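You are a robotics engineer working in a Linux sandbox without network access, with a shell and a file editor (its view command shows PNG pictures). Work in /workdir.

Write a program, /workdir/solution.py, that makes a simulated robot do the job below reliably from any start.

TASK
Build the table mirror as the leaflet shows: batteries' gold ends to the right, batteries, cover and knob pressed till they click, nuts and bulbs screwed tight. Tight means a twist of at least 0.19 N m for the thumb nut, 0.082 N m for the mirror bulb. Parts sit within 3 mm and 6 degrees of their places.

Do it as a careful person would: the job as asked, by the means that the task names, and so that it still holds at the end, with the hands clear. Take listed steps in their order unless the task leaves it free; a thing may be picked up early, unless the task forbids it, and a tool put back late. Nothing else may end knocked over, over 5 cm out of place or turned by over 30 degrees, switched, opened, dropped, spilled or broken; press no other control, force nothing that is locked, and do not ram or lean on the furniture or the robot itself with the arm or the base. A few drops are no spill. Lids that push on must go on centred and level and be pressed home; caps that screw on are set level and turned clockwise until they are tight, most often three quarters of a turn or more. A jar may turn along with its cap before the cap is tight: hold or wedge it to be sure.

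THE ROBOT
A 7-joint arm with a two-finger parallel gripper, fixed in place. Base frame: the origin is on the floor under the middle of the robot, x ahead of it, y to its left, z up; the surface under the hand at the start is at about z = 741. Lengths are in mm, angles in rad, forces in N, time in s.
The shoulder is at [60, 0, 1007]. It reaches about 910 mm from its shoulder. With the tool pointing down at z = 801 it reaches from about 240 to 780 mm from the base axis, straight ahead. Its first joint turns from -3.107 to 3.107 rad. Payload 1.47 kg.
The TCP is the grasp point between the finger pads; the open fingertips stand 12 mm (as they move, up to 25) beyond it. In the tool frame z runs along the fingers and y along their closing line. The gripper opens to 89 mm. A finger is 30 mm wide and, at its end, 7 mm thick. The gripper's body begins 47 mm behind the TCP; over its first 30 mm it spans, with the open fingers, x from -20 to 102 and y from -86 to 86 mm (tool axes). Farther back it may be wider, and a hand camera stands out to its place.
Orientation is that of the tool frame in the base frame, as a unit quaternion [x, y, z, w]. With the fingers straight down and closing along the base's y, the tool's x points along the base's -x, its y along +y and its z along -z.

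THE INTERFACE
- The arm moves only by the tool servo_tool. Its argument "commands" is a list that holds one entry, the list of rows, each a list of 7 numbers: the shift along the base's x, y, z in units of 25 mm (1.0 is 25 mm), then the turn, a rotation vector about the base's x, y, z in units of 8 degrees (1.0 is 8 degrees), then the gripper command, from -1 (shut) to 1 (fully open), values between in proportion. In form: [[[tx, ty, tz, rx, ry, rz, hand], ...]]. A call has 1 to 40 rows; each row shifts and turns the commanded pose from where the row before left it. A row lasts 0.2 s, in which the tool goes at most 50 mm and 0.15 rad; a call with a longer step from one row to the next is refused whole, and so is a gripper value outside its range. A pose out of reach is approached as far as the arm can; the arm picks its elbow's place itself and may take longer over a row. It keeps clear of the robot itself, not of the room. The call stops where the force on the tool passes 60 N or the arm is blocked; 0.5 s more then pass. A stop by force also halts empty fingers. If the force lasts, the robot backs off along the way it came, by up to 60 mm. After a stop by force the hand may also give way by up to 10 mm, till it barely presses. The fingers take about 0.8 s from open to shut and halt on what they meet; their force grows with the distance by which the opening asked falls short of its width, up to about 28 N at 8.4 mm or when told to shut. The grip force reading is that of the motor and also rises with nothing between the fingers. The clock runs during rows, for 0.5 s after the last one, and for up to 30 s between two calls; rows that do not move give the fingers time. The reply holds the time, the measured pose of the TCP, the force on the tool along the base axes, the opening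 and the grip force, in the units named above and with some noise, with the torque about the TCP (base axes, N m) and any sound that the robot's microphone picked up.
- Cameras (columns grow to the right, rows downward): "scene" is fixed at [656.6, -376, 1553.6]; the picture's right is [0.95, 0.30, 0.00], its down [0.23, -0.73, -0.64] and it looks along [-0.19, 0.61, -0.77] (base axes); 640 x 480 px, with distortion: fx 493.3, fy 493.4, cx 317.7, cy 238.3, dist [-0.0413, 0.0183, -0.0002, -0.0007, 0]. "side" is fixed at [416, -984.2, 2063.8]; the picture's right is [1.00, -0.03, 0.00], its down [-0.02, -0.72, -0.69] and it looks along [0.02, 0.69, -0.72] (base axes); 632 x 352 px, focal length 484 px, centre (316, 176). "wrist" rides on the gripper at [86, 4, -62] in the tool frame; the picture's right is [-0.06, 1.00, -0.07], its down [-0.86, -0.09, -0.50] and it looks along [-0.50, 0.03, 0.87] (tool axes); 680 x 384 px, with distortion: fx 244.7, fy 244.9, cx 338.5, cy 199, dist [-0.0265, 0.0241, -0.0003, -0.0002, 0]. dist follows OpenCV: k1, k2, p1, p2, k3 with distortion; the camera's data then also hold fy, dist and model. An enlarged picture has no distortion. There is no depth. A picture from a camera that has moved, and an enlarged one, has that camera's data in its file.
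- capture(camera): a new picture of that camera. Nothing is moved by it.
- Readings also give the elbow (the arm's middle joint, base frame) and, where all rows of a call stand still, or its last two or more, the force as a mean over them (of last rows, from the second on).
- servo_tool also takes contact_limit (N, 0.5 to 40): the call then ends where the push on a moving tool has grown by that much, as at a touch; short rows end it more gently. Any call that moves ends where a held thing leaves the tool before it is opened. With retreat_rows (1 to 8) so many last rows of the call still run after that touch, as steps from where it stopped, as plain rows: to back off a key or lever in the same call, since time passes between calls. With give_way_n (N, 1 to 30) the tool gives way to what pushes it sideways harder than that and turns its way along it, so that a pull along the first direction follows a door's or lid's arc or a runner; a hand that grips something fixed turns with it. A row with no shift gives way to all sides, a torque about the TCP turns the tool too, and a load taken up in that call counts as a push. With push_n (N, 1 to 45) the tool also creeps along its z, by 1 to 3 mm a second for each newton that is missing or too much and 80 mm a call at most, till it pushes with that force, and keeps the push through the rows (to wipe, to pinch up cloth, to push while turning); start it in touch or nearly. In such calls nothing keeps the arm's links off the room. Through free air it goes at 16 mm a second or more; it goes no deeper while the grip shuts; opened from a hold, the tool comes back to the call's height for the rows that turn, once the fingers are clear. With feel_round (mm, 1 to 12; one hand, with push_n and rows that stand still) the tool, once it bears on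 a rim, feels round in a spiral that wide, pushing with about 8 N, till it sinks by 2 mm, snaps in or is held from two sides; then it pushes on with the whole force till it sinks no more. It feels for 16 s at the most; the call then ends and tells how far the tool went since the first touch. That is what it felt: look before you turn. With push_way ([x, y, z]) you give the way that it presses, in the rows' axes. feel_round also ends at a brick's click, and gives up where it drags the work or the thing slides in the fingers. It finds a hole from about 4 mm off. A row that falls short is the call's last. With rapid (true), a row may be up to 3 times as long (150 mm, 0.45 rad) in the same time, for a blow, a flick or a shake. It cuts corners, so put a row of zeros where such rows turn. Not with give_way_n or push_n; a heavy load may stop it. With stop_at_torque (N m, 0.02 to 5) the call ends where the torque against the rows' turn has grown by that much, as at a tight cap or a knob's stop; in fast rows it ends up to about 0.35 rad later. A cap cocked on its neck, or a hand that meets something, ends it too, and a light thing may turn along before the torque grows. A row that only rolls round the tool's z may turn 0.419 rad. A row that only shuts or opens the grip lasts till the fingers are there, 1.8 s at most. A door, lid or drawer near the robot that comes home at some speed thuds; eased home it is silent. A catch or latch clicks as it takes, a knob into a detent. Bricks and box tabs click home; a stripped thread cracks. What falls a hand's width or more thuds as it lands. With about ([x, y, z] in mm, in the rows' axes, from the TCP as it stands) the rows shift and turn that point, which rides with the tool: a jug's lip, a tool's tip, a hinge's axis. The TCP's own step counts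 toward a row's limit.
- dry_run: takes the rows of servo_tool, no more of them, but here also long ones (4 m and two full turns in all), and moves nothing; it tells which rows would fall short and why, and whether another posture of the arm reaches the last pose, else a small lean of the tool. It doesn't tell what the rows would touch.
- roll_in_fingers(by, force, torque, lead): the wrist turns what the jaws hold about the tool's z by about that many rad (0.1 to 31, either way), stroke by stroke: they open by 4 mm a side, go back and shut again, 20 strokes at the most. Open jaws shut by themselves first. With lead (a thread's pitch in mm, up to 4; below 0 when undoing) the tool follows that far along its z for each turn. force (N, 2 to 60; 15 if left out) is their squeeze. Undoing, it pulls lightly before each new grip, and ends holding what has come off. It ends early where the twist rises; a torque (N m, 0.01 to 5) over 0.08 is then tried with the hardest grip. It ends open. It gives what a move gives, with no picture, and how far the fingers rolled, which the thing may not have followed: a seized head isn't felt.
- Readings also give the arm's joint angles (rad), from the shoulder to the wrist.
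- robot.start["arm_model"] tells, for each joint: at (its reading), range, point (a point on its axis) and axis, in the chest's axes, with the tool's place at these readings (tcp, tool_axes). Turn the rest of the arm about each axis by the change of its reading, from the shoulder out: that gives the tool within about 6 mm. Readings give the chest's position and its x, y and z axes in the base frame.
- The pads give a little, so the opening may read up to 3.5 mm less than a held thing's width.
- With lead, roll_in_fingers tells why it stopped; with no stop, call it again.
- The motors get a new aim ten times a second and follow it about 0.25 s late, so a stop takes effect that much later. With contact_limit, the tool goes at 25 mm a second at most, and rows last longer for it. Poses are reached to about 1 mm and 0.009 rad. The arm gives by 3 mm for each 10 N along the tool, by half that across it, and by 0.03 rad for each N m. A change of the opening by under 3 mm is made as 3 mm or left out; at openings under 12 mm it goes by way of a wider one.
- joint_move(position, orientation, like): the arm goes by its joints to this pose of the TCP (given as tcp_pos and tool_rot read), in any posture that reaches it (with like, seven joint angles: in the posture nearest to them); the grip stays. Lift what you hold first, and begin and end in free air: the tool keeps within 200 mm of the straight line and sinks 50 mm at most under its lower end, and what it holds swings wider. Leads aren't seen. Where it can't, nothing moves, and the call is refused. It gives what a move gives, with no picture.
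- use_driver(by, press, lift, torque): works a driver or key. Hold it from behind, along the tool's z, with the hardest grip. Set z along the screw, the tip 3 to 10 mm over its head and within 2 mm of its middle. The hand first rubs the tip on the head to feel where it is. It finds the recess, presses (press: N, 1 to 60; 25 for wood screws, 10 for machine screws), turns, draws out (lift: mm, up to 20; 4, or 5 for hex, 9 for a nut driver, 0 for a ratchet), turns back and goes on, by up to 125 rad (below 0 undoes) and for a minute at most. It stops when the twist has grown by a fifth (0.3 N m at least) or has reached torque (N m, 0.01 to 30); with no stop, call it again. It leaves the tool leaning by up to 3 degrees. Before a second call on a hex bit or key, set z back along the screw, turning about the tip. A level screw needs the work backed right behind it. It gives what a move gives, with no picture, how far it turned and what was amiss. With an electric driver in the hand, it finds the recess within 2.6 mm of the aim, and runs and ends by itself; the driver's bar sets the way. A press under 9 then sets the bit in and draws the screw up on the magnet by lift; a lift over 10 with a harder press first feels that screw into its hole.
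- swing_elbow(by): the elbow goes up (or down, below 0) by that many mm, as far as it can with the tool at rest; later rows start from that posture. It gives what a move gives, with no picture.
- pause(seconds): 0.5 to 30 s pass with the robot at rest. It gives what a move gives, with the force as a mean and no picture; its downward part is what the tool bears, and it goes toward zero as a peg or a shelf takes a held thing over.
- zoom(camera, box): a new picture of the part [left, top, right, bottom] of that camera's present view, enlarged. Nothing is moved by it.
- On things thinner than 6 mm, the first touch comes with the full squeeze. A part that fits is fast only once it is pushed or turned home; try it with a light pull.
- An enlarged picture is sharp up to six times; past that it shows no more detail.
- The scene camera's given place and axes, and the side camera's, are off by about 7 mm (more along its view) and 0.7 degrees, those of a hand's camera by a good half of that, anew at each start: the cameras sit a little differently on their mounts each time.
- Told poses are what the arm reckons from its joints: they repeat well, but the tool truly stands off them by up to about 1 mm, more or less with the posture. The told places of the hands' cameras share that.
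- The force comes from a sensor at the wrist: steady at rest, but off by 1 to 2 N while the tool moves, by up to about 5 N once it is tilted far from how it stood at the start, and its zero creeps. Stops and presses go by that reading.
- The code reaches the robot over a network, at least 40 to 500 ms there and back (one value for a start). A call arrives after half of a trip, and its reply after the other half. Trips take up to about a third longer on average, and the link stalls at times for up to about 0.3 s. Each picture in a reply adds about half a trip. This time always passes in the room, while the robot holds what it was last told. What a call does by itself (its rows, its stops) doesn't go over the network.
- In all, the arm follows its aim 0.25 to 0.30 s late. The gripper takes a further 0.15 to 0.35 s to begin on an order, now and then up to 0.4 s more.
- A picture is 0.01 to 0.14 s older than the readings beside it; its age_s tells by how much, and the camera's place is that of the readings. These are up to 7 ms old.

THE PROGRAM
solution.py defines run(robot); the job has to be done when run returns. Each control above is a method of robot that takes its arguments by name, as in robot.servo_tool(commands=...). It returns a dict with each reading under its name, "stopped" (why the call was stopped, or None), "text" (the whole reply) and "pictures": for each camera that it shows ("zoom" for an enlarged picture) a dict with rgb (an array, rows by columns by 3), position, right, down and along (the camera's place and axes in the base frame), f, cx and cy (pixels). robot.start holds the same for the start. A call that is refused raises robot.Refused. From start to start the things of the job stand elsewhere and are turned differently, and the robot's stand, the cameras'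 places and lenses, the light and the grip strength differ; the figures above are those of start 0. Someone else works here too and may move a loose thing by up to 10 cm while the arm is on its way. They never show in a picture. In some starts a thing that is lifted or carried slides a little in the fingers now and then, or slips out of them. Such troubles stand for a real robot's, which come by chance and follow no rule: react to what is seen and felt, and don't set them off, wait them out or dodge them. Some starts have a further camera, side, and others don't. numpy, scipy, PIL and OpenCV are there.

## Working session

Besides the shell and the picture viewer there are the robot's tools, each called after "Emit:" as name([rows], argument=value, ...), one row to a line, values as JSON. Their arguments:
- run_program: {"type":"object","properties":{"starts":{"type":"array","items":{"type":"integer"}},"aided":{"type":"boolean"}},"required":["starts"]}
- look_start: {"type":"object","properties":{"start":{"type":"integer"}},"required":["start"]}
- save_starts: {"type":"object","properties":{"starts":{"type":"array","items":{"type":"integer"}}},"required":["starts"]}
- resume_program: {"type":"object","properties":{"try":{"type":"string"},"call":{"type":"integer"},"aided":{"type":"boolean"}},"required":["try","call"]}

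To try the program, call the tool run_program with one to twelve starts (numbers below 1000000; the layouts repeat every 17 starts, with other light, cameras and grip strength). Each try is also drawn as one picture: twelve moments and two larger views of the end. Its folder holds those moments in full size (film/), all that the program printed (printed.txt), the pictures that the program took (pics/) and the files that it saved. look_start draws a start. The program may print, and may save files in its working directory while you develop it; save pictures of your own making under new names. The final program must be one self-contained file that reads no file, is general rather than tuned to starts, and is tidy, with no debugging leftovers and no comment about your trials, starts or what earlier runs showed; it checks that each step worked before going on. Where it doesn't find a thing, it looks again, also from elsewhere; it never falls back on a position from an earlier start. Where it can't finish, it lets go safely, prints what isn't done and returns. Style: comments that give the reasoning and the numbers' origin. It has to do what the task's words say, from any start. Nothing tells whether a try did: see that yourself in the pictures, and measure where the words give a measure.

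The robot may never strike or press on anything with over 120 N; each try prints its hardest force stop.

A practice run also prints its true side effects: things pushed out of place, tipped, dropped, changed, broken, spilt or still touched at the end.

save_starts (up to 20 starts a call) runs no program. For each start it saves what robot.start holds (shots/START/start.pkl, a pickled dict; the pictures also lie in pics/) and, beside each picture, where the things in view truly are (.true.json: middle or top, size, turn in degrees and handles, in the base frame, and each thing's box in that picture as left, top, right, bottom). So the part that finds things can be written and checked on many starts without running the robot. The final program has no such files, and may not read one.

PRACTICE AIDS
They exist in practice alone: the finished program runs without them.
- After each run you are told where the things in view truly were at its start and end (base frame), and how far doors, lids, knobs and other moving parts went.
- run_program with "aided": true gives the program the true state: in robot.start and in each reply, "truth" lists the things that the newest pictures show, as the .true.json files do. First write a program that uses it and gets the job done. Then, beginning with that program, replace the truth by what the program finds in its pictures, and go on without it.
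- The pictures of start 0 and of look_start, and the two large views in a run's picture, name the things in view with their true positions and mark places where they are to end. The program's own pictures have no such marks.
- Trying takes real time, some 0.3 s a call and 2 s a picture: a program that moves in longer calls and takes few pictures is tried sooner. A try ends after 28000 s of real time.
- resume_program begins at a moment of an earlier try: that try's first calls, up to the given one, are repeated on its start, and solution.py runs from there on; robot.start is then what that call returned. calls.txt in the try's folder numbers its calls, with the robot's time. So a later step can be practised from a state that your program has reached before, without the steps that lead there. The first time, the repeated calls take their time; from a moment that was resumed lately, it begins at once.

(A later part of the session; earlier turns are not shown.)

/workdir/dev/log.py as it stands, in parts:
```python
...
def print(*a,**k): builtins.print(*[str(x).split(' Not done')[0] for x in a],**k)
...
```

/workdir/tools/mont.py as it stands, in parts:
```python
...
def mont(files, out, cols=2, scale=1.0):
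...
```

```bash
cd /workdir && cat tmp/batpics.py && python3 tmp/batpics.py 043; ls -la tmp/a.png tmp/b.png; ls runs/043_start508; head -5 runs/043_start508/calls.txt; for d in runs/043_start*; do echo "$d calls $(wc -l < $d/calls.txt)"; cat $d/printed.txt; done
```

```text
# the last close picture of the well before the cover is fetched, and each run's last wrist views
import glob,re,cv2,numpy as np,sys,json
sys.path.insert(0,'/workdir/tools'); from mont import mont
run=sys.argv[1]; A=[];B=[]
for d in sorted(glob.glob(f'/workdir/runs/{run}_start*')):
    st=d.split('start')[1]
    L=[l.split() for l in open(d+'/calls.txt')]
    s=''.join({'zoom':'z','servo_tool':'.','joint_move':'J','roll_in_fingers':'R','capture':'c'}[l[3]] for l in L)
    m=list(re.finditer(r'J\.{6,}Jzzz',s))
    k=int(L[m[1].end()-1][0])
    pics=sorted(glob.glob(d+'/pics/*_zoom.png'),key=lambda f:int(re.search(r'(\d+)_zoom',f)[1]))
    nz=s[:m[1].end()].count('z')
    im=cv2.imread(pics[nz-2]); cv2.putText(im,st,(5,40),0,1.3,(0,255,255),3); A.append(im)
    im=cv2.imread(pics[-3]); cv2.putText(im,st,(5,40),0,1.3,(0,255,255),3); B.append(im)
mont(A,'/workdir/tmp/a.png',4,0.55); mont(B,'/workdir/tmp/b.png',4,0.55)
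-rw-r--r-- 1 agent agent 1365418 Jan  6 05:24 tmp/a.png
-rw-r--r-- 1 agent agent 1465372 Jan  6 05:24 tmp/b.png
calls.txt
film
film.png
pics
printed.txt
solution.py
1 0.1 s capture
2 1.6 s servo_tool
3 5.3 s joint_move
4 5.5 s zoom
5 9.2 s joint_move
runs/043_start508 calls 1021
The table mirror is built. Twists borne, in N m: nut 0.28, nut 0.27, bulb 0.42, bulb 0.17, bulb 0.15.
runs/043_start509 calls 1099
The table mirror is built. Twists borne, in N m: nut 0.28, nut 0.28, bulb 0.23, bulb 0.21, bulb 0.48.
runs/043_start510 calls 991
The table mirror is built. Twists borne, in N m: nut 0.26, nut 0.38, bulb 0.46, bulb 0.28, bulb 0.45.
runs/043_start511 calls 1015
The table mirror is built. Twists borne, in N m: nut 0.27, nut 0.36, bulb 0.47, bulb 0.25, bulb 0.33.
runs/043_start512 calls 912
The table mirror is built. Twists borne, in N m: nut 0.27, nut 0.26, bulb 0.23, bulb 0.32, bulb 0.32.
runs/043_start513 calls 968
The table mirror is built. Twists borne, in N m: nut 0.30, nut 0.29, bulb 0.23, bulb 0.15, bulb 0.26.
runs/043_start514 calls 1004
The table mirror is built. Twists borne, in N m: nut 0.28, nut 0.28, bulb 0.34, bulb 0.32, bulb 0.35.
runs/043_start515 calls 1061
The table mirror is built. Twists borne, in N m: nut 0.40, nut 0.31, bulb 0.30, bulb 0.51, bulb 0.24.
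runs/043_start516 calls 999
The table mirror is built. Twists borne, in N m: nut 0.28, nut 0.27, bulb 0.44, bulb 0.34, bulb 0.18.
runs/043_start517 calls 967
The table mirror is built. Twists borne, in N m: nut 0.28, nut 0.28, bulb 0.19, bulb 0.35, bulb 0.35.
runs/043_start518 calls 1064
The table mirror is built. Twists borne, in N m: nut 0.28, nut 0.28, bulb 0.20, bulb 0.38, bulb 0.41.
runs/043_start519 calls 870
The table mirror is built. Twists borne, in N m: nut 0.27, nut 0.28, bulb 0.25, bulb 0.26, bulb 0.34.
```

View /workdir/tmp/a.png

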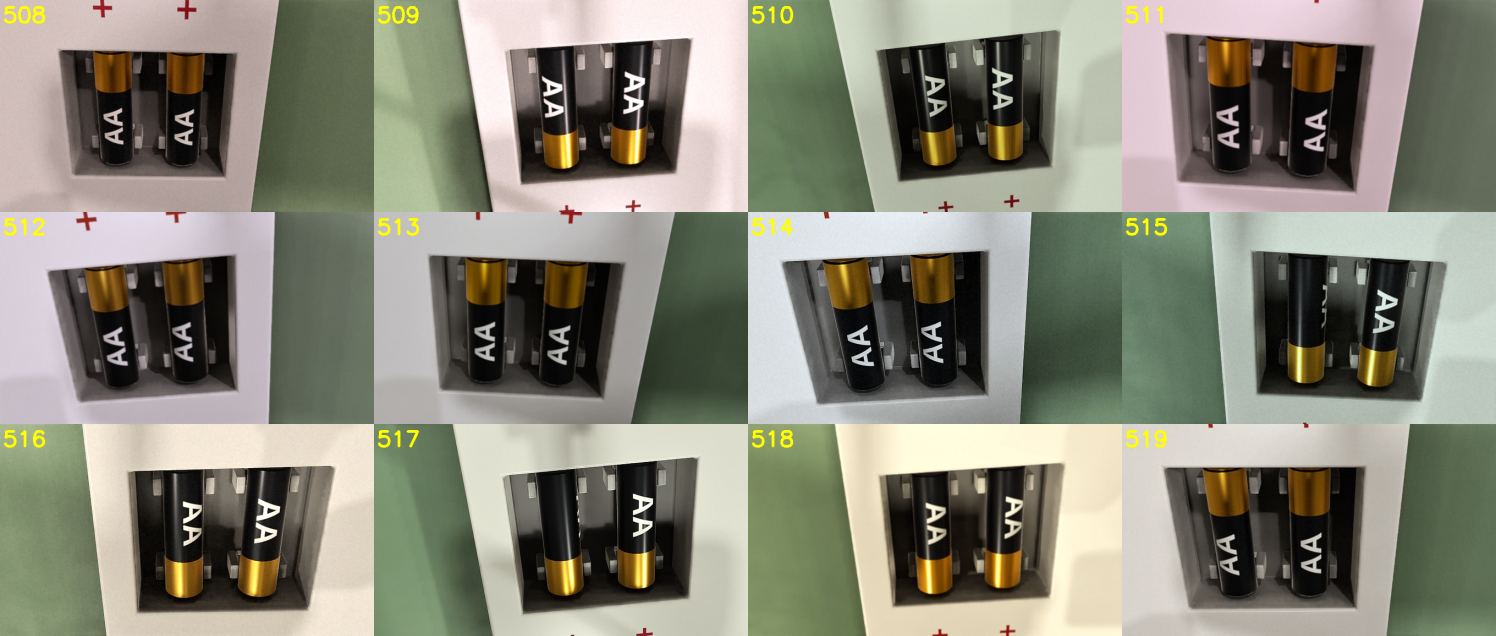

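View /workdir/tmp/b.png

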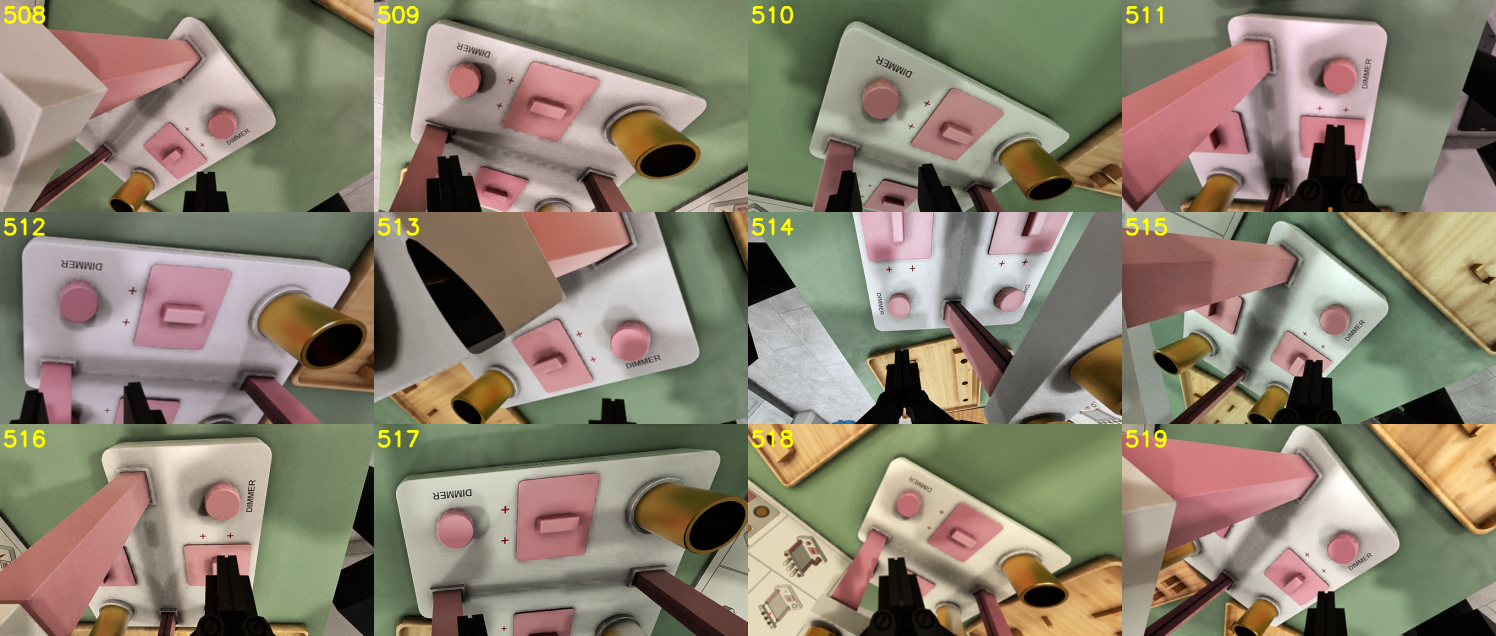

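```bash
cd /workdir && ls runs/043_start511/film; sed -n 1,28p solution.py; sed -n 2036,2094p solution.py; awk '{$1="";$2="";$3="";print}' runs/043_start5*/calls.txt | sort | uniq -c | sort -rn | head
python3 - <<'EOF'
import cv2,glob,sys
sys.path.insert(0,'/workdir/tools'); from mont import mont
A=[]
for s in (511,514,516,519):
    im=cv2.imread(f'/workdir/runs/043_start{s}/film.png'); print(im.shape)
    h=im.shape[0]; im=im[int(h*0.55):].copy(); cv2.putText(im,str(s),(5,60),0,1.3,(0,255,255),3); A.append(im)
mont(A,'/workdir/tmp/end043.png',1,0.8)
EOF
```

```text
00_0s.png
01_37s.png
02_133s.png
03_214s.png
04_301s.png
05_414s.png
06_579s.png
07_824s.png
08_1106s.png
09_1382s.png
10_1623s.png
11_1804s.png
"""Build the table mirror as its leaflet shows.

The fits have about 0.5 mm of play and the fixed cameras are off by 7 mm, so all
measuring is done with the wrist camera, which is first calibrated on the mirror's
base. Things are found by their colours and measured by laying edge models on the
pictures. For each step the part is looked at again, gripped where the hand has
room, measured in the hand, lowered by touch, then pressed till it clicks or
screwed till it bears the twist, and checked in its place. A step that fails
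raises a Setback: the hand is freed, a lost part is searched for, and the step
begins again.
"""

import contextlib
import functools
import itertools
from collections import namedtuple

import cv2
import numpy as np
from scipy.spatial import cKDTree
from scipy.spatial.transform import Rotation

# ---------------------------------------------------------------------------
# Geometry. Poses are 4 x 4 matrices; lengths are in mm and angles in rad.
# ---------------------------------------------------------------------------

X, Y, Z = np.eye(3)

            views.append(arm.look(thing.skin(), 10))
        if not sits():
            raise Setback(f"the {seat.name} does not sit in its place")


def mount(bench, seat):
    """Do one of the leaflet's steps."""
    arm = bench.arm
    thing, plan = fetch(bench, seat)
    if plan:
        arm.heard = ""
        if not any(lower(bench, seat, goal := bring(bench, seat, plan)) for _ in range(3)):
            raise Setback(f"the {seat.name} does not go down into its place")
        if seat.kind == "pane":
            centre_pane(bench)
        reached = pose(goal[:3, :3], (arm.tool @ bench.in_hand)[:3, 3])
        if seat.kind not in THREADS:
            let_go(bench, plan.parting)
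            reached[2, 3] = place_of(bench, seat)[2, 3]
        thing.T, bench.held = reached, None
    elif seat.kind in THREADS:
        straddle(bench, thing)
    if seat.kind in THREADS:
        screw(bench, seat, thing)
    elif seat.kind in ("battery", "cover", "knob") and "snap" not in arm.heard:
        press(bench, seat, thing)
    check_seat(bench, seat, thing)
    bench.mounted.append(thing)
    arm.heard = ""


def insist(bench, tries, step, *arguments):
    """Do a step; after a setback free the hand and begin it again."""
    for left in reversed(range(tries)):
        try:
            return step(bench, *arguments)
        except Setback:
            recover(bench)
            if not left:
                raise


def prepare(bench):
    survey(bench)
    draw_base_nearer(bench)


def run(robot):
    bench = Bench(robot)
    try:
        insist(bench, 3, prepare)
        for seat in SEATS:
            insist(bench, 9, mount, seat)
        twists = ", ".join(f"{part.kind} {part.twist:.2f}" for part in bench.mounted if part.kind in THREADS)
        print(f"The table mirror is built. Twists borne, in N m: {twists}.")
    except Setback as why:
        print(f"Stopped, since {why}. Not done: {', '.join(seat.name for seat in SEATS[len(bench.mounted):])}.")
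    with contextlib.suppress(Setback):
        bench.arm.move(bench.climb(bench.arm.aim, bench.table + 380))
   6395    servo_tool
   3801    zoom
   1607    joint_move
    156    roll_in_fingers
     12    capture
(1000, 1280, 3)
(1000, 1280, 3)
(1000, 1280, 3)
(1000, 1280, 3)
```

View /workdir/tmp/end043.png

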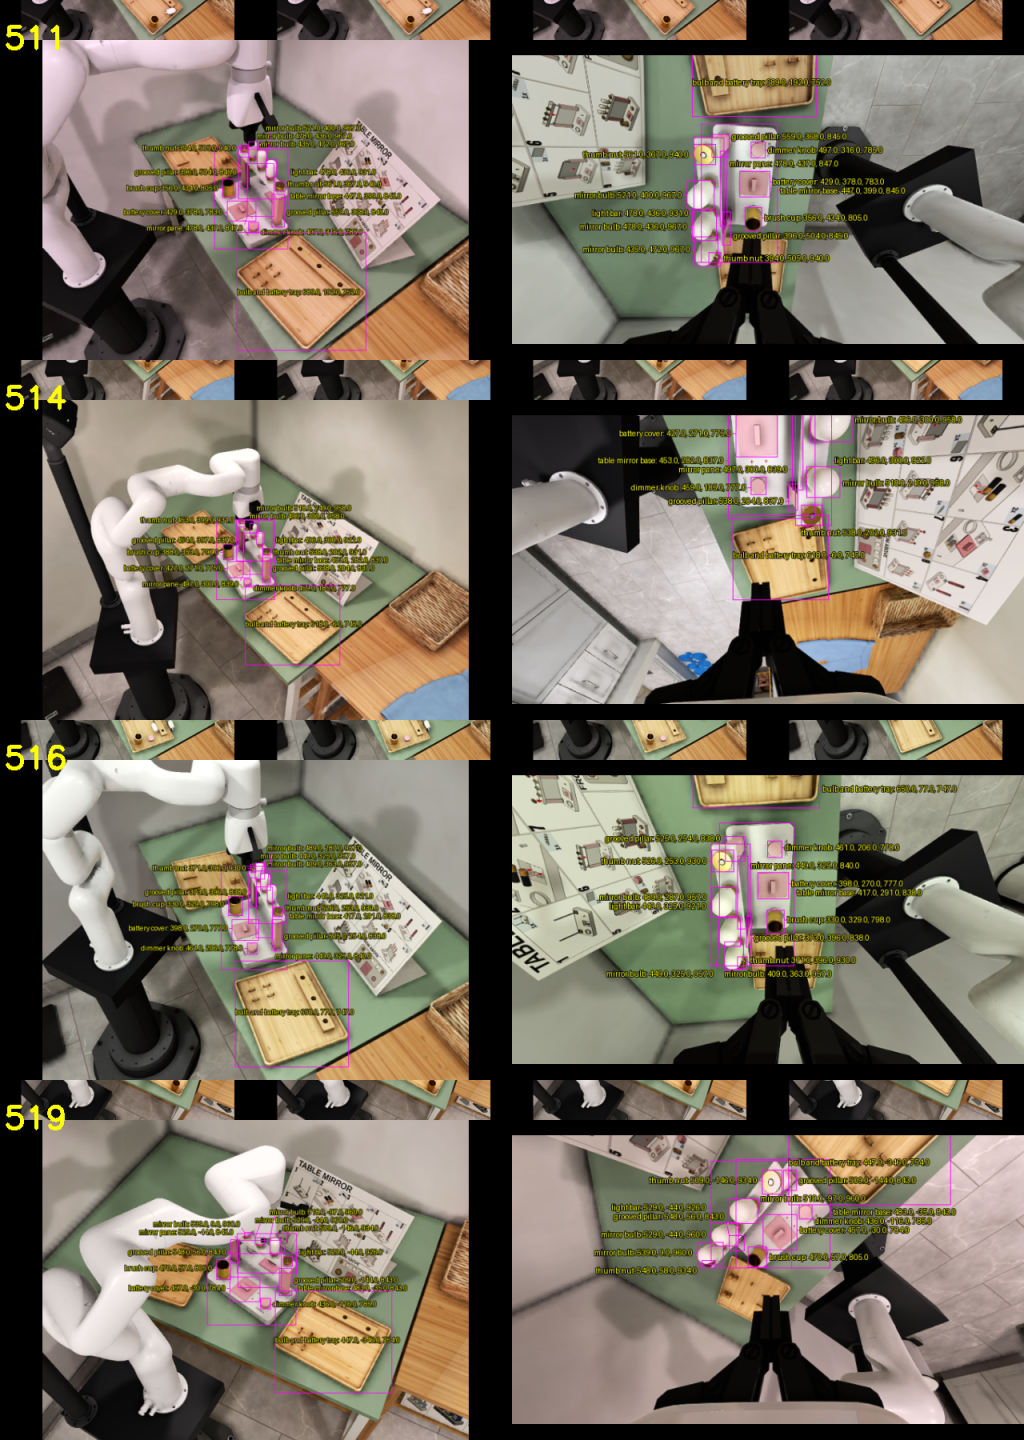

